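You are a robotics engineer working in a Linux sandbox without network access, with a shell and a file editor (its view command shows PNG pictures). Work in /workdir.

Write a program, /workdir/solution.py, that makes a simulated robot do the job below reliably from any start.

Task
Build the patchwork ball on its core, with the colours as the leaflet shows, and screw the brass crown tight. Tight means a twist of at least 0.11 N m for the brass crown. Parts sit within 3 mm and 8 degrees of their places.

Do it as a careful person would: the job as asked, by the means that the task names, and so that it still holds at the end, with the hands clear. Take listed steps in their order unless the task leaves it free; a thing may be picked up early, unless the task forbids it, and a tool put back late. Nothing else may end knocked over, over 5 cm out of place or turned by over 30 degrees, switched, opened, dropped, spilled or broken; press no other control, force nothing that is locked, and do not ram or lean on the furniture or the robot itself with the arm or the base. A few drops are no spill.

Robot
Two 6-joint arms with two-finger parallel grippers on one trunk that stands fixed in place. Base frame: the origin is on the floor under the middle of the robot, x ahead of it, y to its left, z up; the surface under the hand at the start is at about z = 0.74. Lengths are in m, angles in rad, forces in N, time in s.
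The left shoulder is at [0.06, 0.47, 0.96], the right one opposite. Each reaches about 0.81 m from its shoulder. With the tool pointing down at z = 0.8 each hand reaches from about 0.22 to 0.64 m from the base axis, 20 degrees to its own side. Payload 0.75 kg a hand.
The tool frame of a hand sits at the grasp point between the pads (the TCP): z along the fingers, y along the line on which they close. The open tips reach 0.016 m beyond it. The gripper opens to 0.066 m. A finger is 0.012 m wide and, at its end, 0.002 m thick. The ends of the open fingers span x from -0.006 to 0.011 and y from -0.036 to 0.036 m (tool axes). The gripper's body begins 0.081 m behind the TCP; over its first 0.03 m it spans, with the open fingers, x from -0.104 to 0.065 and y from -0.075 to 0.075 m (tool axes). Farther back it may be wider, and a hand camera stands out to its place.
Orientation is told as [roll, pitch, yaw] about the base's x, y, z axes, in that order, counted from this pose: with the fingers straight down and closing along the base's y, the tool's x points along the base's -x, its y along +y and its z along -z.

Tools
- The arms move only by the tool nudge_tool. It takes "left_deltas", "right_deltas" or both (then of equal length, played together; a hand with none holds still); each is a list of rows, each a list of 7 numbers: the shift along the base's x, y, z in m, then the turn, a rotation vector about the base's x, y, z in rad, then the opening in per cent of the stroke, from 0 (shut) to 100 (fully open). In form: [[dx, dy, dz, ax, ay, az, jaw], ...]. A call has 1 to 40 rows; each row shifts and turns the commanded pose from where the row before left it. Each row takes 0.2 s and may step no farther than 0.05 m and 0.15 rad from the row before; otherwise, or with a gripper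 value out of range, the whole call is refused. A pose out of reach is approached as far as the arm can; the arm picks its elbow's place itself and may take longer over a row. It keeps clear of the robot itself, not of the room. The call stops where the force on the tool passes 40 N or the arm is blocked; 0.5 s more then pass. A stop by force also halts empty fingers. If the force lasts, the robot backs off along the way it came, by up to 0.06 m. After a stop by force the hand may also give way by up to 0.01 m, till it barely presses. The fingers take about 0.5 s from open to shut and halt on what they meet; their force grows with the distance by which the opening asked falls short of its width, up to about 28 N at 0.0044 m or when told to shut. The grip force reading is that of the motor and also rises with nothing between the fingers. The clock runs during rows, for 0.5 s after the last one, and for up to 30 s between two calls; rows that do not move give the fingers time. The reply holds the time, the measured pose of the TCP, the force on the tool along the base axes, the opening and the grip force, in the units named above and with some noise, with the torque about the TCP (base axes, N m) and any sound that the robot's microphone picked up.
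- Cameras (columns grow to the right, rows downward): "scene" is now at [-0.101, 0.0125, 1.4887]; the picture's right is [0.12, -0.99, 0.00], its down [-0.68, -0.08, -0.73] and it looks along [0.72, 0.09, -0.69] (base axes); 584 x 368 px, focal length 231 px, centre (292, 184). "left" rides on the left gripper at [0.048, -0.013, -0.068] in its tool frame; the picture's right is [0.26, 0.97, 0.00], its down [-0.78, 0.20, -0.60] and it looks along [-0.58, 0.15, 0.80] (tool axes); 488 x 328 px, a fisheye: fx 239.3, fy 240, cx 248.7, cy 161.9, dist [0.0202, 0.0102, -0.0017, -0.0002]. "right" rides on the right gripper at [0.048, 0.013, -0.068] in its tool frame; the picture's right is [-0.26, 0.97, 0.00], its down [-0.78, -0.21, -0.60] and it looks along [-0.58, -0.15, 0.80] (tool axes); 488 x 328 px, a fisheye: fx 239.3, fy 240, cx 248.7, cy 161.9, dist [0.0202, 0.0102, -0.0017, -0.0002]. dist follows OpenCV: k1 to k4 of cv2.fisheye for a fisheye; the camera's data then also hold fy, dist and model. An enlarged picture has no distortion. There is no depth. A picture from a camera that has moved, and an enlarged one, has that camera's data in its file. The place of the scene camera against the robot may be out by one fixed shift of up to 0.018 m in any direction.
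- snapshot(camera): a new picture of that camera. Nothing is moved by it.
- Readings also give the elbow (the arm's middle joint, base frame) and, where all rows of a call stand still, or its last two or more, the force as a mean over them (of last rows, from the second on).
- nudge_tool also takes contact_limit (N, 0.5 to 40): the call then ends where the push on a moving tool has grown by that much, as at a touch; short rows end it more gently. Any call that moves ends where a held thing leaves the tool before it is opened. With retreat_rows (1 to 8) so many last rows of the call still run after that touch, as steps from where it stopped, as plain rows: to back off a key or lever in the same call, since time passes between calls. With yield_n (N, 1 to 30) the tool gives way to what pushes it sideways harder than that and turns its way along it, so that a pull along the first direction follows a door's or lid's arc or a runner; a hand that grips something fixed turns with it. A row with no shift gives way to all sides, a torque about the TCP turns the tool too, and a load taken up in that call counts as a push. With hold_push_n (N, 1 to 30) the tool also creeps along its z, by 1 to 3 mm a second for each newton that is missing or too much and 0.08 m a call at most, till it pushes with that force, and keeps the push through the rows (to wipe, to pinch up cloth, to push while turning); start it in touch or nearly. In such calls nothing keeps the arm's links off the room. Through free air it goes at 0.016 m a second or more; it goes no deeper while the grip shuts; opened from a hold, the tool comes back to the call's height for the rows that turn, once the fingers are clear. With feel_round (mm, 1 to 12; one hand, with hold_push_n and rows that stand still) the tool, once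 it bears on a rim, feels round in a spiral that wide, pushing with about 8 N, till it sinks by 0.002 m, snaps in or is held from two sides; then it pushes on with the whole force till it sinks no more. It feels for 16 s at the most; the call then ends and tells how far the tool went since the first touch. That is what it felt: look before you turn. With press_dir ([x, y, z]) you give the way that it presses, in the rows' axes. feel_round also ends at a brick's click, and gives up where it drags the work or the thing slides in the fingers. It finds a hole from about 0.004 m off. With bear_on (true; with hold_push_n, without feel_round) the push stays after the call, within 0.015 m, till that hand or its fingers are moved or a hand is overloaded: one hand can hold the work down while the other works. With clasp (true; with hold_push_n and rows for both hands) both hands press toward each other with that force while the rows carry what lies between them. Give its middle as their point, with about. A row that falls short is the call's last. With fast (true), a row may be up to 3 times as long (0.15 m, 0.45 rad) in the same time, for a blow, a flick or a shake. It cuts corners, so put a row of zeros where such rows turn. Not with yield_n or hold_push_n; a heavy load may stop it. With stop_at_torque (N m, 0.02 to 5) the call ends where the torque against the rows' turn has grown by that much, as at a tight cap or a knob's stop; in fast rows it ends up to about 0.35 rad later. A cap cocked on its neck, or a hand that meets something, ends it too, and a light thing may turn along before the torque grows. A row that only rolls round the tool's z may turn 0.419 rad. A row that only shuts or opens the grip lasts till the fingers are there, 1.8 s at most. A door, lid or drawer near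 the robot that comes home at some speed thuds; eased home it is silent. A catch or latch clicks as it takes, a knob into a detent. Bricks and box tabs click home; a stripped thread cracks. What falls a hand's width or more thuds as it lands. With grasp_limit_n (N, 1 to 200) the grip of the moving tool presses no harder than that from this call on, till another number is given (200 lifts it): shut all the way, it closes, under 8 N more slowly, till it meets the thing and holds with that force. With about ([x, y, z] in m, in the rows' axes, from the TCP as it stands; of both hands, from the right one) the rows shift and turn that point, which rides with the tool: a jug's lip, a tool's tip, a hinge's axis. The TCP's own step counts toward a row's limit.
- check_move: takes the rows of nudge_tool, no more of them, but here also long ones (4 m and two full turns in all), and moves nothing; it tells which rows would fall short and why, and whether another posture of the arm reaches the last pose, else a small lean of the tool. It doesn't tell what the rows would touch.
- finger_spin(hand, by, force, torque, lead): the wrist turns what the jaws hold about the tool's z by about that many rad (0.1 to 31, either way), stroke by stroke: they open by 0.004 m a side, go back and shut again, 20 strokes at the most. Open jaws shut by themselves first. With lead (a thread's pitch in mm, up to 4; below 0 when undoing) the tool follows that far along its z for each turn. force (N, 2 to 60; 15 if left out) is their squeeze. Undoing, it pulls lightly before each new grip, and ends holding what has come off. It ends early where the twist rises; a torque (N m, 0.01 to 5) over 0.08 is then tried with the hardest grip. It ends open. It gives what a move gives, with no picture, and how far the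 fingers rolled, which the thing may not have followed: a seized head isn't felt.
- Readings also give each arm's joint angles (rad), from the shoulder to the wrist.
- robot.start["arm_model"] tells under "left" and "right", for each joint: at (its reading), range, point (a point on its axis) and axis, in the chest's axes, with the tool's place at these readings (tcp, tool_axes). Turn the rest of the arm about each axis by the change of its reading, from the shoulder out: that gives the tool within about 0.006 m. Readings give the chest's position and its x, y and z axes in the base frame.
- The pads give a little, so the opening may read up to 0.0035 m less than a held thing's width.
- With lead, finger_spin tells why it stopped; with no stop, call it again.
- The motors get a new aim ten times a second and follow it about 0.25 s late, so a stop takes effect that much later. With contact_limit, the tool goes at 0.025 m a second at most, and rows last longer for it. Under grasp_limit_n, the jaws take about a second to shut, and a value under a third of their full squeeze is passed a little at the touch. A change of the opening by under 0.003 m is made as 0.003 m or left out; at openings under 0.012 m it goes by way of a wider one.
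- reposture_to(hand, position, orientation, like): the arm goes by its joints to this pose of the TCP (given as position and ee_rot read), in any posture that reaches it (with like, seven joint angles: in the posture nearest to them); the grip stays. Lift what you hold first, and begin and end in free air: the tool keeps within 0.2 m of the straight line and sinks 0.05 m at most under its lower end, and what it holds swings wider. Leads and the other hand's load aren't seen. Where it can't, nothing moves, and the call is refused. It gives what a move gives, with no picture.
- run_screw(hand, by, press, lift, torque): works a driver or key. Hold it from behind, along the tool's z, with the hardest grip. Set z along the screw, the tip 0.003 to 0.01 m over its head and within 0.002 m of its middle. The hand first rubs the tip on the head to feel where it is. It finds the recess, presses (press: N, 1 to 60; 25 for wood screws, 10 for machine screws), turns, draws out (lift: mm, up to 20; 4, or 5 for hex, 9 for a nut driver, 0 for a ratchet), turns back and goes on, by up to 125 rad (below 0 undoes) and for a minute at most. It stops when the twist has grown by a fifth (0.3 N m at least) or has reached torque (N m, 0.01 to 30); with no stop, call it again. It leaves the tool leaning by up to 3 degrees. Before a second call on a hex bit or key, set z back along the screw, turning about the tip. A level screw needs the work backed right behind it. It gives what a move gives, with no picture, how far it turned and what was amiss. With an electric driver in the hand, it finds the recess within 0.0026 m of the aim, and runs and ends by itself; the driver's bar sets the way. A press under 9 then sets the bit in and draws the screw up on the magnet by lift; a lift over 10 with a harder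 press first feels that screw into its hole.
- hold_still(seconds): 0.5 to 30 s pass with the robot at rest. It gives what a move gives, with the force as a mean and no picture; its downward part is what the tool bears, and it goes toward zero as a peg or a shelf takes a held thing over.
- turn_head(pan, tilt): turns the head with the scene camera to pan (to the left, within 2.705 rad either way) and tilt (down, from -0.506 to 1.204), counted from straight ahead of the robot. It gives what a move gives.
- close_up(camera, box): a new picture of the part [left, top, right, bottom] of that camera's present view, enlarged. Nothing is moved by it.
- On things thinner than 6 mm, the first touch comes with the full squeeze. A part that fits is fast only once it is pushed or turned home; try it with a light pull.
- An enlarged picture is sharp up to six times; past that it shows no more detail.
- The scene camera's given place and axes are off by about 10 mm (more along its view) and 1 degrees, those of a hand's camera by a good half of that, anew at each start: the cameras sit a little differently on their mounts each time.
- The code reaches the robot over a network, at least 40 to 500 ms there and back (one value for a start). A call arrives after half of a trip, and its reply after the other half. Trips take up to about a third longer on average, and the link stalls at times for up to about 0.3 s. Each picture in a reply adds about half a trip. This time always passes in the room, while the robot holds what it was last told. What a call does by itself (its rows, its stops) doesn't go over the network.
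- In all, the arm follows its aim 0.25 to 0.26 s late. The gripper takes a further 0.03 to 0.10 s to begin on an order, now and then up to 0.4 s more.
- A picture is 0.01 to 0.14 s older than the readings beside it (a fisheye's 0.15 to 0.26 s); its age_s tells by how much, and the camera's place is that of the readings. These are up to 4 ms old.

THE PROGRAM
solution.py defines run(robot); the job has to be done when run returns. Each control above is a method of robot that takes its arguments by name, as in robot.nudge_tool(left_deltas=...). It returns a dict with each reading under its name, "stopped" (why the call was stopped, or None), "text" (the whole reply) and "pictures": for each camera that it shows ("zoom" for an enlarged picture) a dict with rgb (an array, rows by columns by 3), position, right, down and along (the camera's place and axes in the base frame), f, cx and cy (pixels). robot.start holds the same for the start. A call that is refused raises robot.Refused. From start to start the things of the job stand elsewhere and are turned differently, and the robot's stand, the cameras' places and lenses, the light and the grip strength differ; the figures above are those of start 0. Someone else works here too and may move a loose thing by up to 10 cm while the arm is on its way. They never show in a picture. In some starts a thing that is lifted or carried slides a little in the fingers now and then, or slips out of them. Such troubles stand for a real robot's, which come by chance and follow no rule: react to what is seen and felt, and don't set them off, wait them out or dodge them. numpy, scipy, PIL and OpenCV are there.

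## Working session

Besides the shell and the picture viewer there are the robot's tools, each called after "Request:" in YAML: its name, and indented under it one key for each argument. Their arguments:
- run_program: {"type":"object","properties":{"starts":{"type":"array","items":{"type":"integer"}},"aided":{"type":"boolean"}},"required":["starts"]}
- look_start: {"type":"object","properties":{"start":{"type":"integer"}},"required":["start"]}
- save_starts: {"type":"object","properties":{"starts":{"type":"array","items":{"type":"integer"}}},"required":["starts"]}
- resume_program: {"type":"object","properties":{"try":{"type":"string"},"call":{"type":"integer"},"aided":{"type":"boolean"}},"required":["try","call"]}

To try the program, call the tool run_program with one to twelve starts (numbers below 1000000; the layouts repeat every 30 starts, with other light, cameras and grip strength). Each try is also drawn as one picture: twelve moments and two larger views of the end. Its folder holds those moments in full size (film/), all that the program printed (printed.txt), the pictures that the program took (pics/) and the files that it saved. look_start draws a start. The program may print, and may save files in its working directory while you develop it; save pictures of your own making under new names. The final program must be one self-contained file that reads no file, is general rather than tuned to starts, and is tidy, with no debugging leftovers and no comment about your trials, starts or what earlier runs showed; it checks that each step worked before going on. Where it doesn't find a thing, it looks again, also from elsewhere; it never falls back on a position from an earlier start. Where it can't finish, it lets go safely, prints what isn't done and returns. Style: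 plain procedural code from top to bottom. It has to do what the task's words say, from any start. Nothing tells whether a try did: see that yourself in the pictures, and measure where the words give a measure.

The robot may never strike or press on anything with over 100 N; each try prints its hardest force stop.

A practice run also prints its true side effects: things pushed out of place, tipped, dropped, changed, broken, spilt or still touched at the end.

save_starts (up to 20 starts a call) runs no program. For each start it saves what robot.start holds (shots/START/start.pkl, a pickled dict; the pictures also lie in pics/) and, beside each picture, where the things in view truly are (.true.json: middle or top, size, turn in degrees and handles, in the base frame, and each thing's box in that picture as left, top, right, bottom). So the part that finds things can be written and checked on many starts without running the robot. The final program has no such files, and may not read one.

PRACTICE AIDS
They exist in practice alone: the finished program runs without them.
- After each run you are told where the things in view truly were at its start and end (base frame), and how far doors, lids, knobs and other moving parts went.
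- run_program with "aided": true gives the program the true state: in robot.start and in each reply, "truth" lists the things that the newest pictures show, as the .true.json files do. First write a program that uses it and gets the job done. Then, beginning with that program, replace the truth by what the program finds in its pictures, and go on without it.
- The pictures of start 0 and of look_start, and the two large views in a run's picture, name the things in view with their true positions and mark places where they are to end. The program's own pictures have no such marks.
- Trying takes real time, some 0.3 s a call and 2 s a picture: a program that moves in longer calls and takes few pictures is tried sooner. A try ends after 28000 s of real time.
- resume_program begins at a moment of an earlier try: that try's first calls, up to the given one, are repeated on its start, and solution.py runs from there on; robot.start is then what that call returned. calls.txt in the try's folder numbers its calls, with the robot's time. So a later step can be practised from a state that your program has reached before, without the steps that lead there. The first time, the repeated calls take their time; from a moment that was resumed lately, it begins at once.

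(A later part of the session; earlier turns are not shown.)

```bash
cd /workdir; cat src/c_vision.py src/d_arm.py src/e_eyes.py
```

```text
# ---------------------------------------------------------------- fitting shapes to pictures

def stated_camera(picture):
    axes = np.c_[picture["right"], picture["down"], picture["along"]]
    return frame(picture["position"], Rotation.from_matrix(axes).as_matrix())


def as_view(picture, eye, screens=()):
    """An undistorted picture with its camera's pose and the (shape, pose) pairs that stand in its way."""
    logs = np.log(picture["rgb"].astype(np.float32) + 12)
    red, green, blue = cv2.split(logs)
    tones = cv2.merge([logs.mean(2), 1.5 * (red - blue), 2.5 * (green - (red + blue) / 2)])
    return {"rgb": picture["rgb"], "tones": tones, "f": picture["f"], "eye": eye, "screens": list(screens),
            "centre": np.array([picture["cx"], picture["cy"]]) - 0.5}


def pixels(view, points):
    """Where points, given in the camera's frame, show."""
    return points[..., :2] / points[..., 2:] * view["f"] + view["centre"]


def hidden(points, eye, shape, owner=None):
    covered = np.zeros(len(points), bool)
    rays = eye - points
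    rays /= norm(rays, axis=1)[:, None]
    for k, part in enumerate(shape):
        if part["planes"] is None:
            continue
        to_middle = part["middle"] - points
        near = ~covered & ((to_middle ** 2).sum(1) - (to_middle * rays).sum(1) ** 2 < part["radius"] ** 2)
        if owner is not None:
            near &= owner != k
        if near.any():
            normals, offsets = part["planes"][:, :3], part["planes"][:, 3]
            slope = rays[near] @ normals.T + 1e-12
            meet = -(points[near] @ normals.T + offsets) / slope
            enter, leave = np.where(slope < 0, meet, -1).max(1), np.where(slope > 0, meet, 9).min(1)
            covered[near] = np.maximum(enter, 0.4 * MM) < leave
    return covered


def outline(view, shape, pose):
    """The visible edge points of a shape: their places, pixels, outward picture normals and weights."""
    T = inv(view["eye"]) @ pose
    eye = inv(T)[:3, 3]
    edges = np.vstack([part["edges"] for part in shape])
    owner = np.concatenate([np.full(len(part["edges"]), k) for k, part in enumerate(shape)])
    rays = eye - edges[:, :3]
    rays /= norm(rays, axis=1)[:, None]
    first, second = (rays * edges[:, 6:9]).sum(1), (rays * edges[:, 9:12]).sum(1)
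    border = (first > 0) != (second > 0)
    seen = apply(T, edges[:, :3])
    at = pixels(view, seen)
    keep = border | ((first > 0.1) & (second > 0.1) & (edges[:, 12] > 0))
    keep &= (seen[:, 2] > 0.01) & (at > 3).all(1) & (at < np.array(view["rgb"].shape[1::-1]) - 4).all(1)
    keep[keep] = ~hidden(edges[keep, :3], eye, shape, owner[keep])
    for screen, place in view["screens"]:
        into = inv(place) @ view["eye"]
        keep[keep] = ~hidden(apply(into, seen[keep]), into[:3, 3], screen)
    edges, seen, at = edges[keep], seen[keep], at[keep]
    along = pixels(view, seen + edges[:, 3:6] @ T[:3, :3].T * 1e-4) - at
    length = norm(along, axis=1) + 1e-12
    across = np.c_[along[:, 1], -along[:, 0]] / length[:, None]
    outward = pixels(view, seen + (edges[:, 6:9] + edges[:, 9:12]) @ T[:3, :3].T * 1e-4) - at
    across *= np.where((across * outward).sum(1) < 0, -1, 1)[:, None]
    return {"points": edges[:, :3], "seen": seen, "at": at, "across": across, "border": border[keep],
            "weight": np.minimum(1, length * seen[:, 2] / view["f"] / 1e-4)}


def profiles(image, line, steps):
    """The image sampled across each outline point."""
    along = np.c_[-line["across"][:, 1], line["across"][:, 0]]
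    grids = [(line["at"] + a * along)[:, None] + steps[None, :, None] * line["across"][:, None] for a in (-2, 0, 2)]
    return sum(cv2.remap(image, grid.astype(np.float32), None, cv2.INTER_LINEAR, borderMode=cv2.BORDER_REPLICATE)
               for grid in grids) / 3


def edge_candidates(view, line, reach, mask):
    """Offsets of the picture's edges across each outline point, and how much each looks like the shape's edge."""
    grain = max(1, reach / 4)
    steps = np.arange(-14, 15) * 0.75 * grain
    if ("blurred", grain) not in view:
        view["blurred", grain] = cv2.GaussianBlur(view["tones"], (0, 0), 0.6 * grain)
    tones = profiles(view["blurred", grain], line, steps)
    strength = norm(tones[:, 2:] - tones[:, :-2], axis=2)
    before, here, after = strength[:, :-2], strength[:, 1:-1], strength[:, 2:]
    fraction = np.clip(0.5 * (after - before) / (2 * here - before - after + 1e-9), -0.5, 0.5)
    likeness = ((here >= after) & (here > before)) * here ** 2 / (here ** 2 + 0.07 ** 2)
    if mask is not None:
        inside = np.pad(profiles(cv2.GaussianBlur(mask, (0, 0), 1.5 * grain), line, steps), ((0, 0), (1, 1)), "edge")
        leaving = np.clip(2 * (inside[:, :-6] - inside[:, 6:]), 0, 1)
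        likeness *= np.where(line["border"][:, None], 0.1 + 0.9 * leaving, 0.5)
    return steps[2:-2] + fraction * 0.75 * grain, likeness


def fit(view, shape, pose, prior, spread, pivot, mask=None, reaches=(8, 5, 3, 2, 1.5, 1, 1)):
    """Draw a pose onto the picture's edges; gives the share of the outline that is confirmed, and the pose."""
    stiffness = 1 / np.array(spread) ** 2
    for reach in reaches:
        line = outline(view, shape, pose)
        if len(line["at"]) < 20:
            return 0.0, pose
        offsets, likeness = edge_candidates(view, line, reach, mask)
        seen, across = line["seen"], line["across"]
        pull = np.c_[across, -(across * seen[:, :2]).sum(1) / seen[:, 2]] * view["f"] / seen[:, 2:]
        pull = pull @ view["eye"][:3, :3].T
        jacobian = np.c_[pull, np.cross(apply(pose, line["points"]) - apply(pose, pivot), pull)]
        strayed, step = difference(pose, prior, pivot), np.zeros(6)
        for _ in range(4):
            votes = likeness * np.exp(-0.5 * ((offsets - (jacobian @ step)[:, None]) / reach) ** 2)
            total = votes.sum(1)
            confidence = total / (total + 0.25)
            weighted = jacobian.T * line["weight"] * confidence / (2.5 * reach) ** 2
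            step = np.linalg.solve(weighted @ jacobian + np.diag(stiffness),
                                   weighted @ ((votes * offsets).sum(1) / (total + 1e-9)) - stiffness * strayed)
        pose = displaced(pose, step, pivot)
    return confidence @ line["weight"] / line["weight"].sum(), pose


def edge_maps(view, scale, mask):
    """For 16 directions, how much each pixel looks like an inner edge and like the shape's border."""
    def slopes(image, blur):
        small = cv2.resize(image, None, fx=1 / scale, fy=1 / scale, interpolation=cv2.INTER_AREA)
        small = cv2.GaussianBlur(small, (0, 0), blur)
        return cv2.Sobel(small, cv2.CV_32F, 1, 0) / 4, cv2.Sobel(small, cv2.CV_32F, 0, 1) / 4

    def widened(image):
        return cv2.dilate(image.astype(np.float32), np.ones((3, 3)))

    right, down = slopes(view["tones"], 0.7)
    mask_slopes = None if mask is None else slopes(mask, 1.2)
    maps = []
    for angle in np.arange(16) * np.pi / 8:
        c, s = np.cos(angle), np.sin(angle)
        across, along = ((right * c + down * s) ** 2).sum(2), ((down * c - right * s) ** 2).sum(2)
        edge = cv2.GaussianBlur(widened(across / (across + 2 * along + 0.12 ** 2)), (0, 0), 0.8)
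        if mask is None:
            maps.append((edge, edge))
        else:
            leaving = widened(np.clip(-3 * (mask_slopes[0] * c + mask_slopes[1] * s), 0, 1))
            maps.append((0.5 * edge, edge * (0.15 + 0.85 * leaving)))
    return np.array(maps)


def on_level(view, pixel, height):
    """The point at the given height that shows at a pixel."""
    place = view["eye"][:3, 3]
    ray = view["eye"][:3, :3] @ np.r_[(pixel - view["centre"]) / view["f"], 1]
    return place + ray * (height - place[2]) / ray[2]


def search(view, shape, poses, reach, pivot, mask=None, keep=4, scale=4):
    """Slide each pose across the picture by up to reach, at its own height; gives the best-matching ones."""
    to_camera = inv(view["eye"])
    half = int(reach * view["f"] / abs(apply(to_camera @ poses[0], pivot)[2]) / scale) + 1
    if view.get("edge maps", (0,))[0] is not mask:
        view["edge maps"] = mask, edge_maps(view, scale, mask)
    maps = np.pad(view["edge maps"][1], [(0, 0), (0, 0), (half + 1, half + 1), (half + 1, half + 1)], constant_values=0.1)
    found = []
    for pose in poses:
        line = outline(view, shape, pose)
        if len(line["at"]) < 20:
            continue
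        some = slice(None, None, max(1, len(line["at"]) // 150))
        cells = np.round((line["at"][some] + 0.5) / scale + 0.5).astype(int)
        directions = np.round(np.arctan2(line["across"][some, 1], line["across"][some, 0]) * 8 / np.pi).astype(int) % 16
        weights = line["weight"][some].astype(np.float32)
        match = sum(weight * maps[direction, int(border), v:v + 2 * half + 1, u:u + 2 * half + 1]
                    for (u, v), direction, border, weight in zip(cells, directions, line["border"][some], weights))
        match /= weights.sum()
        centre = apply(pose, pivot)
        pixel = pixels(view, apply(to_camera, centre))
        for v, u in zip(*np.nonzero((match == cv2.dilate(match, np.ones((5, 5)))) & (match > 0.85 * match.max()))):
            slide = on_level(view, pixel + scale * np.array([u - half, v - half]), centre[2]) - centre
            found.append((match[v, u], frame(slide) @ pose))
    return [pose for _, pose in sorted(found, key=score_of, reverse=True)[:keep]]


def score_of(candidate):
    return candidate[0]


def silhouette(view, shape, pose):
    filled = np.zeros(view["rgb"].shape[:2], np.uint8)
    for part in shape:
        if part["planes"] is not None:
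            corners = apply(inv(view["eye"]) @ pose, part["corners"])
            corners[:, 2] = np.maximum(corners[:, 2], 0.005)
            cv2.fillConvexPoly(filled, cv2.convexHull(pixels(view, corners).round().astype(np.int32)), 1)
    return filled


def colour_mask(view, shape, pose, pivot, doubt):
    """How likely each pixel is to belong to a thing, learned from the colours in and around its expected place."""
    free = silhouette(view, *view["screens"][0]) == 0
    filled = silhouette(view, shape, pose)
    scale = view["f"] / apply(inv(view["eye"]) @ pose, pivot)[2]
    depth, distance = (cv2.distanceTransform(image, cv2.DIST_L2, 3) / scale for image in (filled, 1 - filled))
    bins = np.clip((cv2.GaussianBlur(view["tones"], (0, 0), 1) - [2, -3, -2.5]) / [0.2, 0.14, 0.1], 0, [19, 47, 39])
    bins = tuple(bins.astype(int).transpose(2, 0, 1))
    densities = []
    for sample in (free & (depth > min(doubt, 0.5 * depth.max())), (distance > doubt) & (distance < doubt + 0.025)):
        counts = np.zeros((20, 48, 40))
        np.add.at(counts, tuple(index[sample] for index in bins), 1 / (sample.sum() + 1))
        densities.append(gaussian_filter(counts, 0.7))
    inside, outside = densities
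    return ((inside + 1e-6) / (inside + outside + 2e-6)).astype(np.float32)[bins]


# ---------------------------------------------------------------- arms

SIDE = {"left": 1, "right": -1}
LOWEST = np.array([-3.054, -1.815, 0.035, -3.054, -1.833, -3.054])
HIGHEST = np.array([3.054, 1.2217, 3.107, 3.054, 2.199, 3.054])
FRICTION = np.array([3.5, 9.5, 7.0, 3.0, 1.5, 4.0]) * 1e-3  # how far a moving joint trails its command
DOWN = about_y(np.pi)
FULL_OPENING = 0.066
READINGS = {}
ARM = {hand: {"offset": np.zeros(6), "slack": np.zeros(6), "jaw": 100} for hand in SIDE}


def shoulder(hand):
    return np.array([0.06, 0.47 * SIDE[hand], 0.96])


def forward(hand, q):
    return (frame(shoulder(hand)) @ about_z(q[0]) @ about_y(q[1]) @ shift(0.0595, 0, 0.3) @ about_y(q[2])
            @ shift(z=0.3) @ about_z(q[3]) @ about_y(q[4]) @ about_z(q[5]) @ shift(z=0.1998))


def inverse(hand, T):
    """The joint angles for a tool pose, or None beyond the arm's length."""
    upper, bend = np.hypot(0.0595, 0.3), np.arctan2(0.0595, 0.3)
    wrist = T[:3, 3] - 0.1998 * T[:3, 2] - shoulder(hand)
    cosine = (wrist @ wrist - upper ** 2 - 0.09) / (0.6 * upper)
    if abs(cosine) > 1:
        return None
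    elbow = np.arccos(cosine)
    swing = np.arctan2(wrist[1], wrist[0])
    lean = np.arctan2(np.hypot(*wrist[:2]), wrist[2]) - np.arctan2(0.3 * np.sin(elbow), upper + 0.3 * cosine)
    M = (about_z(swing) @ about_y(lean + elbow)).T @ T
    return np.array([swing, lean - bend, elbow + bend, np.arctan2(M[1, 2], M[0, 2]),
                     np.arccos(np.clip(M[2, 2], -1, 1)), np.arctan2(M[2, 1], -M[2, 0])])


def motor_angles(hand):
    R = Rotation.from_euler("xyz", READINGS[hand + "_ee_rot"]).as_matrix()
    return inverse(hand, frame(READINGS[hand + "_position"], R) @ DOWN)


def joints(hand):
    return motor_angles(hand) + ARM[hand]["offset"]


def tool(hand):
    return forward(hand, joints(hand))


def opening(hand):
    return READINGS[hand + "_gripper_width"]


def commanded(hand, q, slack):
    """The pose to ask for so that the arm, sagging and trailing, comes to the joint angles q."""
    elbow, forearm = 0.306 * np.sin(q[1] + 0.196), 0.3 * np.sin(q[1] + q[2])
    sag = np.array([0, 0.05 * elbow + 0.031 * forearm, 0.031 * forearm, 0, 0, 0])
    return forward(hand, q - ARM[hand]["offset"] + slack - sag)


def play(robot, hand, rows, **options):
    """Send rows; tell whether all of them ran."""
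    for first in range(0, len(rows), 40):
        reply = robot.nudge_tool(**{hand + "_deltas": rows[first:first + 40]}, **options)
        READINGS.update(reply)
        if reply["stopped"] or any("out of reach" in key for key in reply):
            return False
    return True


def follow(robot, hand, path, stride=0.045, rest=0, **options):
    """Go through a list of joint angles."""
    arm, q = ARM[hand], joints(hand)
    pose, rows = commanded(hand, q, arm["slack"]), []
    for goal in path:
        slack = np.where(abs(goal - q) > 1e-3, FRICTION * np.sign(goal - q), arm["slack"])
        count = 1
        while True:
            poses = [pose] + [commanded(hand, q + (goal - q) * t, arm["slack"] + (slack - arm["slack"]) * t)
                              for t in np.arange(1, count + 1) / count]
            steps = np.array([difference(b, a) for a, b in zip(poses, poses[1:])])
            excess = max(norm(steps[:, :3], axis=1).max() / stride, norm(steps[:, 3:], axis=1).max() / 0.145)
            if excess <= 1:
                break
            count = int(np.ceil(count * excess))
        rows += [step + [arm["jaw"]] for step in steps.tolist()]
        pose, q, arm["slack"] = poses[-1], goal, slack
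    return play(robot, hand, rows + [[0] * 6 + [arm["jaw"]]] * rest, **options)


def straight(hand, start, goal, spacing=0.02):
    """Joint angles along the straight way between two tool poses."""
    step = difference(goal, start)
    count = int(max(norm(step[:3]) / spacing, norm(step[3:]) / 0.14)) + 1
    return [inverse(hand, displaced(start, step * t)) for t in np.arange(1, count + 1) / count]


def settle(robot, hand, goal, tolerance=0.8 * MM, tries=8):
    """Correct the tool's pose by its readings until it is within the tolerance."""
    for _ in range(tries):
        miss = difference(goal, tool(hand))
        if norm(miss[:2]) < tolerance and abs(miss[2]) < 1.5 * tolerance and norm(miss[3:]) < 15 * tolerance:
            return True
        q = joints(hand)
        follow(robot, hand, [q + 0.8 * (inverse(hand, goal) - q)], stride=0.003, rest=1)
    return False


def set_jaws(robot, hand, width, **options):
    ARM[hand]["jaw"] = float(np.clip(100 * width / FULL_OPENING, 0, 100))
    play(robot, hand, [[0] * 6 + [ARM[hand]["jaw"]]], **options)


# ---------------------------------------------------------------- hand cameras and their calibration

SIGHTINGS = []  # measurements of the core, from which the joints' offsets and the cameras' mounts are learned
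SITES = []  # the places (x, y, heading) at which the core has stood
CORE_PIVOT = (0, 0, 0.1)


def eye(hand):
    return tool(hand) @ ARM[hand]["mount"]


def close_view(robot, hand, centre, radius):
    """An enlarged view of a ball of space, or None if the hand's camera doesn't face it."""
    focal, middle, size = ARM[hand]["lens"]
    x, y, z = apply(inv(eye(hand)), centre)
    angle = np.arctan2(np.hypot(x, y), z)
    at = middle + focal * angle * np.array([x, y]) / np.hypot(x, y)
    half = np.clip(focal * np.arcsin(min(1, radius / norm([x, y, z]))), 40, size.min() / 2)
    at = np.clip(at, half, size - half)
    picture = robot.close_up(camera=hand, box=np.r_[at - half, at + half].astype(int).tolist())["pictures"]["zoom"]
    return as_view(picture, eye(hand), [(finger_shapes(opening(hand)), tool(hand))])


def learn_mount(robot, hand):
    """Find the camera's true place on the hand from how it sees the open fingers."""
    lens = robot.start["pictures"][hand]
    ARM[hand]["lens"] = lens["f"], np.array([lens["cx"], lens["cy"]]), np.array(lens["rgb"].shape[1::-1])
    picture = robot.close_up(camera=hand, box=[84, 0, 412, 328])["pictures"]["zoom"]
    stated = inv(tool(hand)) @ stated_camera(picture)
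    view, fingers = as_view(picture, stated), finger_shapes(opening(hand))
    light = view["tones"][..., 0]
    dark = np.clip((np.percentile(light, 75) - light) / 0.5, 0, 1).astype(np.float32)
    starts = [search(view, fingers, [frame(stated[:3, 2] * depth)], 0.012, (0, 0, 0), dark, keep=1)[0]
              for depth in (-0.016, -0.008, 0, 0.008, 0.016)]
    score, pose = max((fit(view, fingers, start, np.eye(4), [0.01] * 3 + [0.012] * 3, stated[:3, 3], dark)
                       for start in starts), key=score_of)
    ARM[hand]["mount"] = ARM[hand]["first mount"] = inv(pose) @ stated
    return score


def site_pose(site):
    return shift(site[0], site[1], TABLE) @ about_z(site[2])


def calibrate():
    """Fit the joints' offsets, the cameras' mounts and the core's places to all sightings."""
    def unpack(values):
        for hand, part in zip(SIDE, values[:24].reshape(2, 12)):
            ARM[hand]["offset"] = part[:6]
            ARM[hand]["mount"] = ARM[hand]["first mount"] @ frame(part[6:9], turn(part[9:]))
            ARM[hand]["learned"] = part
        SITES[:] = values[24:].reshape(-1, 3)

    def misfits(values):
        unpack(values)
        misses = [difference(forward(hand, angles + ARM[hand]["offset"]) @ ARM[hand]["mount"] @ seen,
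                             site_pose(SITES[site]), CORE_PIVOT) / ([0.4 * MM] * 3 + [0.15 * DEG] * 3)
                  for hand, angles, seen, site in SIGHTINGS]
        tamed = [miss / (1 + miss @ miss / 50) ** 0.25 for miss in misses]
        return np.concatenate(tamed + [values[:24] / np.tile([2.5 * DEG] * 6 + [1.5 * MM] * 3 + [0.5 * DEG] * 3, 2)])

    values = np.concatenate([ARM[hand].get("learned", np.zeros(12)) for hand in SIDE] + SITES)
    unpack(least_squares(misfits, values, x_scale=0.01, max_nfev=8).x)
```

```bash
cd /workdir; cat src/f_kinds.py src/g_finding.py src/h_planning.py
```

```text
# ---------------------------------------------------------------- the kinds of things

def corners_of(shape):
    return np.vstack([part["corners"] for part in shape if part["planes"] is not None])


def lying(shape, middle, down, height=0):
    """The pose of a shape on the table, its middle over the origin and one of its own directions pointing down."""
    R = Rotation.align_vectors([-UP], [down])[0].as_matrix()
    T = frame(-R @ middle, R)
    return shift(z=TABLE + height - apply(T, corners_of(shape))[:, 2].min()) @ T


def pinches(a, b, depth, cost, pad=2.5):
    """Grips from all sides that close on the points a and b (mm) with the tips reaching so much beyond them."""
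    grips = []
    for first, second in ((a, b), (b, a)):
        y = np.subtract(second, first) / norm(np.subtract(second, first))
        x = np.cross(y, UP) / norm(np.cross(y, UP))
        chord = frame(np.add(a, b) / 2 * MM, np.c_[x, y, np.cross(x, y)])
        grips += [{"pose": chord @ about_y(spin) @ shift(-pad * MM, 0, (depth - 16) * MM), "cost": cost,
                   "width": norm(np.subtract(a, b)) * MM} for spin in np.arange(0, 360, 5) * DEG]
    return grips


def all_round(grips, step, first=0):
    return [dict(grip, pose=about_z(angle * DEG) @ grip["pose"]) for angle in range(first, 360, step) for grip in grips]


def segment_grips():
    """Across the two outer corners, which leaves the hole free; else from a corner or the rim to the inner face."""
    grips = []
    for x, y, z in ((47.7, 26.8, 4), (47.1, 26.4, 7.5), (46.3, 26, 11), (45, 25.2, 15), (43, 24, 20)):
        grips += pinches((x, -y, z), (x, y, z), 4.5, z / 30)
        for side in (-1, 1):
            grips += pinches((11.5, -5.8 * side, z), (x, y * side, z), 4.5, 2 + z / 30)
            grips += pinches((11.5, 0, z), (x + 3.5, (y - 8) * side, z), 4.5, 2.2 + z / 30)
        grips += pinches((11.5, 0, z), (x + 7, 0, z), 4.5, 2 + z / 30)
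    return grips


SEGMENT_MIDDLE = np.array([33.4, 0, 17]) * MM
FLAT, DOME = (lying(SEGMENT, SEGMENT_MIDDLE, down) for down in (-UP, (0.831, 0, 0.556)))
ON_SIDES = [lying(SEGMENT, SEGMENT_MIDDLE, (-0.5, 0.866 * side, 0)) for side in (-1, 1)]
PEGGED = lying(SEGMENT, SEGMENT_MIDDLE, UP, 0.012)
ON_TABLE, ON_REST = shift(z=TABLE), shift(z=TABLE + 0.024)

# period: the turn after which a kind looks the same; bulk: the room that it takes up; rests: how it can lie
KINDS = {
    "segment": {"shape": SEGMENT, "middle": SEGMENT_MIDDLE, "radius": 0.034, "period": 360, "bulk": SEGMENT[:1],
                "rests": [FLAT, PEGGED, DOME, *ON_SIDES], "grips": segment_grips()},
    "ring": {"shape": RING, "middle": 0.0045 * UP, "radius": 0.057, "period": 10,
             "bulk": [solid(lathe([(57, 0), (57, 9)], 24))], "rests": [ON_REST, ON_TABLE],
             "grips": all_round(pinches((23.25, 0, 6.5), (56.5, 0, 6.5), 4, 0), 15)},
    "crown": {"shape": CROWN, "middle": 0.014 * UP, "radius": 0.031, "period": 30, "bulk": CROWN, "rests": [ON_TABLE],
              "grips": all_round(pinches((-13.5, 0, 22), (13.5, 0, 22), 8, 0, 0), 30, 15)},
    "core": {"shape": CORE, "middle": 0.05 * UP, "radius": 0.075, "period": 60,
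             "bulk": [solid(lathe([(61, 0), (61, 6.7), (29, 35.5)], 24)), *CORE[2:]], "rests": [ON_TABLE],
             "grips": all_round(pinches((-22.75, 0, 60), (22.75, 0, 60), 16, 0), 60)}}
KIND_OF = {"core": "core", "ring": "ring", "crown": "crown", "red": "segment", "blue": "segment", "cream": "segment"}


# ---------------------------------------------------------------- finding things

THINGS = []  # each with its name, kind and pose
SCENE = {"marks": [], "core's way": []}
STANDING = [0.02, 0.02, 0.002, 0.025, 0.025, 0.3]  # how far a fit may stray for a thing that stands on something
CELL = 0.004
MAP = np.array([0.16, -0.76]) + CELL * np.dstack(np.mgrid[:180, :380])  # the x and y of each cell of the table's map


def core():
    return THINGS[0]


def middle(thing):
    return apply(thing["pose"], thing["kind"]["middle"])


def ramp(values, low, high):
    return np.clip((values - low) / (high - low), 0, 1).astype(np.float32)


def from_above(view, image, height):
    """A picture redrawn as a map of the level at that height; rows run along x, columns along y."""
    seen = apply(inv(view["eye"]), np.dstack([MAP, np.full(MAP.shape[:2], height)]))
    at = np.where(seen[..., 2:] > 0.01, pixels(view, seen), -9).astype(np.float32)
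    return cv2.remap(cv2.GaussianBlur(image, (0, 0), 1.5), at, None, cv2.INTER_LINEAR)


def colours(view):
    """How much each pixel looks like the bare table and like each thing, judged against the table's wood."""
    red, green, blue = cv2.split(cv2.GaussianBlur(np.log(view["rgb"].astype(np.float32) + 6), (0, 0), 1))
    warm, yellow = red - green, green - blue
    woody = (abs(warm - 0.26) < 0.14) & (abs(yellow - 0.38) < 0.2)
    warm, yellow, light = (channel - np.median(channel[woody]) for channel in (warm, yellow, green))
    greenish = 0.5 * yellow - warm
    return {"wood": ramp(abs(greenish), 0.1, 0.06) * ramp(abs(yellow), 0.3, 0.22),
            "red": ramp(warm, 0.2, 0.5) * ramp(greenish, -0.15, -0.3),
            "blue": ramp(yellow, -0.45, -0.65),
            "cream": ramp(greenish, 0.04, 0.09) * ramp(yellow, 0.3, 0.15) * ramp(yellow, -0.42, -0.32)
            * ramp(light, -0.6, -0.3),
            "ring": ramp(greenish, 0.06, 0.12) * ramp(yellow, 0.08, 0.18) * ramp(yellow, 0.7, 0.5),
            "crown": ramp(greenish, 0.05, 0.15) * ramp(yellow, 0.3, 0.5),
            "core": ramp(light, -0.25, -0.5) * ramp(yellow, -0.05, -0.15) * ramp(yellow, -0.65, -0.5)
            * ramp(warm, 0.1, 0)}


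def filled_in(mask, size):
    return cv2.morphologyEx(mask, cv2.MORPH_CLOSE, cv2.getStructuringElement(cv2.MORPH_ELLIPSE, (size, size)))


def cut_out(view, mask, centre, radius, size=192):
    """The part of a view and of its mask around a point, brought to a fixed size."""
    seen = apply(inv(view["eye"]), centre)
    zoom = size / 2 / (view["f"] * radius / seen[2])
    offset = size / 2 - zoom * pixels(view, seen)
    rgb, mask = (cv2.warpAffine(image, np.c_[zoom * np.eye(2), offset], (size, size), borderMode=cv2.BORDER_REPLICATE)
                 for image in (view["rgb"], mask))
    cx, cy = zoom * view["centre"] + offset + 0.5
    return as_view({"rgb": rgb, "f": zoom * view["f"], "cx": cx, "cy": cy}, view["eye"]), mask


def best_fit(view, kind, poses, reach, spread, mask, keep=4):
    """The best of the poses, each slid by up to reach and then fitted, as (score, pose)."""
    starts = search(view, kind["shape"], poses, reach, kind["middle"], mask, keep, min(4, len(view["rgb"]) // 64))
    fits = [fit(view, kind["shape"], start, start, spread, kind["middle"], mask) for start in starts]
    return max(fits, key=score_of, default=(0.0, poses[0]))


def any_way_up(view, kind, place, mask):
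    """The best fit, as (score, pose), of a thing that lies near a place in any of its resting poses."""
    fits = []
    for rest in kind["rests"]:
        poses = [shift(*place[:2]) @ about_z(angle * DEG) @ rest for angle in range(0, kind["period"], 10)]
        fits.append(best_fit(view, kind, poses, 0.025, STANDING, mask, 5))
    return max(fits, key=score_of)


def candidates(view, tints, name, count, open_ground):
    """Try a thing's shape on the blobs of its colour; gives (score, name, pose) for each of them."""
    kind = KINDS[KIND_OF[name]]
    height = TABLE + 0.01 if name == "core" else apply(kind["rests"][0], kind["middle"])[2]
    chart, size = from_above(view, tints[name], height), kind["radius"] / CELL
    blobs = (cv2.GaussianBlur(chart, (0, 0), 0.5 * size) - cv2.GaussianBlur(chart, (0, 0), 1.3 * size)) * open_ground
    peaks = np.argwhere((blobs == cv2.dilate(blobs, np.ones((11, 11)))) & (blobs > 0.04))
    found = []
    for cell in peaks[np.argsort(-blobs[tuple(peaks.T)])][:count]:
        part, mask = cut_out(view, tints[name], np.r_[MAP[tuple(cell)], height + 0.04 * (name == "core")], kind["radius"] + 0.035)
        score, pose = any_way_up(part, kind, MAP[tuple(cell)], None if name == "core" else filled_in(mask, 9))
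        if name != "core" and score > 0.25:
            score, pose = fit(part, kind["shape"], pose, pose, STANDING, kind["middle"],
                              colour_mask(part, kind["shape"], pose, kind["middle"], 0.003), (3, 2, 1, 1))
        inside = silhouette(part, kind["shape"], pose)
        around = cv2.dilate(inside, np.ones((31, 31))) - inside
        contrast = (mask * inside).sum() / (inside.sum() + 1) - (mask * around).sum() / (around.sum() + 1)
        found.append((score * (0.6 + 0.4 * ramp(contrast, 0.1, 0.35)) * (contrast > 0.05), name, pose))
    return found


def find_missing(view, ground):
    """Give a pose to those things without one that show in the view."""
    unexplained, found = np.ones(view["rgb"].shape[:2], np.uint8), []
    for thing in THINGS:
        if thing["pose"] is not None and thing["name"] == "core":
            unexplained &= 1 - cv2.dilate(silhouette(view, thing["kind"]["shape"], thing["pose"]), np.ones((5, 5)))
        elif thing["pose"] is not None:
            ground = ground * (norm(MAP - middle(thing)[:2], axis=2) > 0.025)
    tints = {name: tint * unexplained for name, tint in colours(view).items()}
    for name in KIND_OF:
        count = sum(thing["name"] == name for thing in missing())
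        if count:
            found += candidates(view, tints, name, 2 * count + 3, ground)
    for score, name, pose in sorted(found, key=score_of, reverse=True):
        thing = next((thing for thing in missing() if thing["name"] == name), None)
        if thing and score > 0.42:
            centre = apply(pose, thing["kind"]["middle"])
            if all(other["pose"] is None or norm((middle(other) - centre)[:2]) > 0.03 for other in THINGS):
                thing.update(pose=pose, doubt=0.025, ray=apply(inv(view["eye"]), centre))


def missing():
    return [thing for thing in THINGS if thing["pose"] is None and "grip" not in thing]


def table_top(view, tints):
    """The map cells that lie on the table."""
    wood = cv2.morphologyEx((from_above(view, tints["wood"], TABLE) > 0.5).astype(np.uint8), cv2.MORPH_OPEN, np.ones((7, 7)))
    outlines, _ = cv2.findContours(wood, cv2.RETR_EXTERNAL, cv2.CHAIN_APPROX_SIMPLE)
    return cv2.fillConvexPoly(np.zeros_like(wood), cv2.convexHull(max(outlines, key=cv2.contourArea)), 1)


# ---------------------------------------------------------------- keeping clear, and choosing grips

FIXTURES = []  # solids that stay where they are
STANDOFF = 0.06
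SPARE_OPENING = 0.016
RELEASE_OPENING = 0.008


def hand_points(width):
    """Points on the fingers, the gripper's body, its camera and the wrist, in the tool frame."""
    points = []
    for z in (16, 12, 7, 0, -10, -20, -32, -45, -57, -69):
        t = min(1.1, (16 - z) / 61)
        points += [(x, side * (width / MM / 2 + y), z) for side in (-1, 1) for y in (6.5 * t, 2.05 + 28 * t)
                   for x in np.linspace(-2.4 - 22.6 * t, 7.4 + 12.1 * t, 3)]
    points += [(x, y, -81) for x in np.linspace(-104, 65, 9) for y in np.linspace(-75, 75, 8)]
    points += [(x, y, -111) for x in (-104, 65) for y in np.linspace(-75, 75, 8)]
    points += [(x, y, -68) for x in (36, 60) for y in (-25, 0, 25)]
    return np.vstack([points, lathe([(60, -111), (55, -140), (50, -170), (50, -200)], 12)]) * MM


def obstacles(*ignored):
    """The solids to keep clear of, with some more room around things that only the scene camera has seen."""
    solids = list(FIXTURES)
    for thing in THINGS:
        if thing["pose"] is not None and not any(thing is other for other in ignored):
            solids += [dict(part, planes=part["planes"] - [0, 0, 0, 0.15 * thing["doubt"]])
                       for part in moved(thing["kind"]["bulk"], thing["pose"])]
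    return solids


def clearance(T, points, solids):
    """The least room left around points of the tool frame; the farther from the tips, the more they need."""
    need = np.clip(0.001 + 0.04 * (0.016 - points[:, 2]), 0.001, 0.005)
    points = apply(T, points)
    room = (points[:, 2] - TABLE - need).min()
    for part in solids:
        if norm(part["middle"] - T[:3, 3]) < part["radius"] + 0.23:
            near = ((points - part["middle"]) ** 2).sum(1) < (part["radius"] + 0.03) ** 2
            if near.any():
                gaps = (points[near] @ part["planes"][:, :3].T + part["planes"][:, 3]).max(1)
                room = min(room, (gaps - need[near]).min())
    return room


def strain(hand, T):
    """A cost that grows near the ends of the arm's range, and is infinite beyond them."""
    q = inverse(hand, T)
    if q is None:
        return np.inf
    motors = q - ARM[hand]["offset"]
    spare = min(HIGHEST[1] - motors[1], (motors[2] - 0.33) / 3, (motors[4] - 0.2) / 2, (2.3 - abs(motors[3])) / 3,
                (HIGHEST[5] - 0.05 - abs(motors[5])) / 2, 1.9 - motors[4], 2.7 - motors[2])
    return np.inf if spare < 0.01 else 5 * max(0, 0.12 - spare)


def lean(T):
    return np.arccos(np.clip(-T[2, 2], -1, 1))


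def reach_cost(hand, T, width, solids):
    """What it costs to come in along the fingers to a grip at T and to lift from there."""
    cost = 0
    way = [T, shift(z=0.04) @ T, T @ shift(z=-STANDOFF), T @ shift(z=-0.03), T @ shift(z=-0.015)]
    for pose in way[:3]:
        cost = max(cost, strain(hand, pose))
        if cost == np.inf:
            return cost
    points, room = hand_points(min(FULL_OPENING, width + SPARE_OPENING)), 1
    for pose in way:
        room = min(room, clearance(pose, points, solids))
        if room < 0:
            return np.inf
    return cost + 100 * max(0, 0.002 - room)


def ways_to_pick(thing, hands):
    """The (cost, hand, grip) by which a thing can be taken, the best first."""
    solids, ways = obstacles(thing), []
    for hand in hands:
        for grip in thing["kind"]["grips"]:
            T = thing["pose"] @ grip["pose"]
            if lean(T) < 62 * DEG and strain(hand, T) < np.inf:
                ways.append((grip["cost"] + lean(T) + strain(hand, T), hand, grip))
    for cost, hand, grip in sorted(ways, key=score_of):
        cost += reach_cost(hand, thing["pose"] @ grip["pose"], grip["width"], solids)
        if cost < np.inf:
            yield cost, hand, grip


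def seat_pose(seat, grip):
    """Where a part belongs on the core; a round part's turn is counted from the grip on it."""
    if seat["hole"][0]:
        return seat["pose"]
    side = grip["pose"][:2, 3] if norm(grip["pose"][:2, 3]) > 0.02 else grip["pose"][:2, 1]
    return seat["pose"] @ about_z(-np.arctan2(side[1], side[0]))


def way_to_seat(hand, grip, seats, solids):
    """The best (cost, seat, drop) for a thing in that grip: it is let go as low as the fingers fit."""
    best, points = (np.inf, None, None), hand_points(grip["width"] + RELEASE_OPENING)
    for seat in seats:
        T = core()["pose"] @ seat_pose(seat, grip) @ grip["pose"]
        if lean(T) > seat["lean"]:
            continue
        cost = max(strain(hand, shift(z=height) @ T) for height in (0, seat["entry"] + 0.02)) + 0.5 * lean(T)
        if cost < best[0]:
            for height in seat["drops"]:
                if len(seat["drops"]) > 1 and clearance(shift(z=height) @ T, points, solids) < 0:
                    break
                best = min(best, (cost + 40 * height, seat, height), key=score_of)
    return best


def plan_fitting(things, seats):
    """The best (thing, hand, grip) that leads straight from the table to a seat, or None."""
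    best, solids = (np.inf, None), obstacles()
    for thing in things:
        for cost, hand, grip in ways_to_pick(thing, SIDE):
            if cost > best[0] or grip["cost"] > 1:
                break
            best = min(best, (cost + way_to_seat(hand, grip, seats, solids)[0], (thing, hand, grip)), key=score_of)
    return best[1]


def cells_of(places):
    return ((places[..., :2] - MAP[0, 0]) / CELL).round().astype(np.int32)


def distance_map(solids):
    """For each map cell, how far it is from the footprints of the solids."""
    free = np.ones(MAP.shape[:2], np.uint8)
    for part in solids:
        cv2.fillConvexPoly(free, cv2.convexHull(cells_of(part["corners"])[:, ::-1].copy()), 0)
    return cv2.distanceTransform(free, cv2.DIST_L2, 5) * CELL


def free_spots(hand, thing):
    """Places on the table, handy for that arm, that leave room around a thing and for the core's way."""
    points = MAP
    room = np.minimum(distance_map(obstacles(thing)), cv2.distanceTransform(SCENE["table"], cv2.DIST_L2, 5) * CELL - 0.02)
    for place in [core()["pose"][:2, 3], *SCENE["core's way"][::3]]:
        room = np.minimum(room, norm(points - place, axis=2) - 0.1)
    room -= thing["kind"]["radius"]
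    merit = np.minimum(room, 0.06) - 0.3 * abs(norm(points - shoulder(hand)[:2], axis=2) - 0.4)
    merit[(room < 0.01) | (points[..., 0] < 0.24 + thing["kind"]["radius"])] = -np.inf
    spots = []
    while len(spots) < 4 and merit.max() > -np.inf:
        spots.append(points[np.unravel_index(merit.argmax(), merit.shape)])
        merit[norm(points - spots[-1], axis=2) < 0.06] = -np.inf
    return spots


def way_to_table(hand, grip, spots, stances, solids):
    """The best (cost, pose) in which to set down a thing in that grip."""
    ways = []
    for order, stance in enumerate(stances):
        if lean(stance @ grip["pose"]) < 62 * DEG:
            poses = [(rank, shift(*spot, 0.001) @ about_z(angle) @ stance)
                     for rank, spot in enumerate(spots) for angle in np.arange(12) * 30 * DEG]
            ways += [(0.5 * order + 0.2 * rank + lean(pose @ grip["pose"]) + strain(hand, pose @ grip["pose"])
                      + 0.1 * abs(wrap(heading(pose) - np.pi)), pose) for rank, pose in poses]
    for cost, pose in sorted(ways, key=score_of):
        if cost < np.inf and reach_cost(hand, pose @ grip["pose"], grip["width"] - 0.006, solids) < np.inf:
            return cost, pose
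    return np.inf, None


def plan_moving(things, stances):
    """The best (thing, hand, grip) by which one of the things can be set down at a handy spot, or None."""
    best = np.inf, None
    for thing in things:
        spots, solids = {hand: free_spots(hand, thing) for hand in SIDE}, obstacles(thing)
        for count, (cost, hand, grip) in enumerate(ways_to_pick(thing, SIDE)):
            if cost > best[0] or (count > 10 and best[1]):
                break
            best = min(best, (cost + way_to_table(hand, grip, spots[hand], stances, solids)[0], (thing, hand, grip)),
                       key=score_of)
    return best[1]


def plan_core_way():
    """The cheapest way, as map points, on which to slide the core to where both hands reach all round it."""
    points = MAP[::2, ::2]
    far = [norm(points - shoulder(hand)[:2], axis=2) for hand in SIDE]
    fixed, loose = distance_map(FIXTURES)[::2, ::2], distance_map(obstacles(core())[len(FIXTURES):])[::2, ::2]
    fixed = np.minimum(fixed, cv2.distanceTransform(SCENE["table"], cv2.DIST_L2, 5)[::2, ::2] * CELL - 0.02)
    toll = 1 + 30 * ramp(fixed, 0.075, 0.06) + 3 * ramp(fixed, 0.11, 0.07) + 4 * ramp(loose, 0.09, 0.07)
    toll += 30 * ramp(np.minimum(*far), 0.67, 0.72) + 1000 * (fixed < 0.06)
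    graph = grid_to_graph(toll)
    start = norm(points - core()["pose"][:2, 3], axis=2).argmin()
    costs, previous = dijkstra(graph, indices=start, return_predecessors=True)
    unfit = 60 * np.maximum(0, np.maximum(*far) - 0.525) + 60 * np.maximum(0, 0.26 - points[..., 0])
    unfit += 0.6 * ramp(loose, 0.11, 0.07) + 1.5 * ramp(fixed, 0.11, 0.06)
    cells = [(2 * CELL * costs + unfit.ravel()).argmin()]
    while cells[-1] != start:
        cells.append(previous[cells[-1]])
    return points.reshape(-1, 2)[cells[::-1]]


def grid_to_graph(toll):
    index = np.arange(toll.size).reshape(toll.shape)
    inner, links = index[2:-2, 2:-2].ravel(), []
    for step in [(a, b) for a in range(-2, 3) for b in range(-2, 3) if np.gcd(a, b) == 1]:
        neighbours = inner + step[0] * toll.shape[1] + step[1]
        links.append([toll.ravel()[neighbours] * norm(step), inner, neighbours])
    weights, sources, targets = np.hstack(links)
    return csr_matrix((weights, (sources.astype(int), targets.astype(int))), shape=(toll.size, toll.size))


def plan_slide(way):
    """The (hand, grip, end) for the longest straight pull along the way, or None."""
    start, solids = core()["pose"], obstacles(core())
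    room = distance_map(solids)
    least = min(0.068, room[tuple(cells_of(start[:3, 3]))] - CELL)
    ways = list(ways_to_pick(core(), SIDE))
    for end in way[norm(way - start[:2, 3], axis=1) < 0.16][:0:-1]:
        stops = start[:2, 3] + np.linspace(0, 1, 9)[:, None] * (end - start[:2, 3])
        if room[tuple(cells_of(stops).T)].min() < least:
            continue
        for _, hand, grip in ways:
            poses = [shift(*stop - start[:2, 3]) @ start @ grip["pose"] for stop in stops[::-2]]
            if lean(poses[0]) > 24 * DEG and all(reach_cost(hand, T, grip["width"], solids) < np.inf for T in poses):
                return hand, grip, end
    return None


def raised(hand, T, height):
    """The pose lifted to at least that height, and drawn toward the shoulder as far as the arm needs."""
    inward = (shoulder(hand) - T[:3, 3]) * [1, 1, 0]
    for pull in np.arange(0, 0.4, 0.02):
        pose = frame(pull * inward + UP * max(0, height - T[2, 3])) @ T
        q = inverse(hand, pose)
        if q is not None and (q[2] > 0.45 or height <= T[2, 3]):
            return pose
    return T


def route(hand, goal):
    """Joint angles that lead up, across and down to a pose, no higher than is needed to pass over everything."""
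    load = ARM[hand].get("load")
    points, solids, start = hand_points(FULL_OPENING), obstacles(), tool(hand)
    if load:
        points = np.vstack([points, apply(inv(load["grip"]["pose"]), corners_of(load["kind"]["bulk"]))])
    for height in TABLE + np.arange(0.04, 0.31, 0.03):
        first, last = raised(hand, start, height), raised(hand, goal, height)
        a, b = inverse(hand, first), inverse(hand, last)
        across = np.linspace(a, b, int(abs(b - a).max() / 0.1 + abs(b - a)[:3].max() / 0.04) + 2)
        need = np.clip(0.5 * norm(first[:2, 3] - last[:2, 3]) + 0.03 * abs(b - a).max(), 0.004, 0.018)
        if all(clearance(forward(hand, q), points, solids) > need for q in across):
            break
    up = straight(hand, start, first) + [a] if height > start[2, 3] else []
    down = [b] + straight(hand, last, goal) if height > goal[2, 3] else []
    return [q for q in up + [b] + down if q is not None]
```

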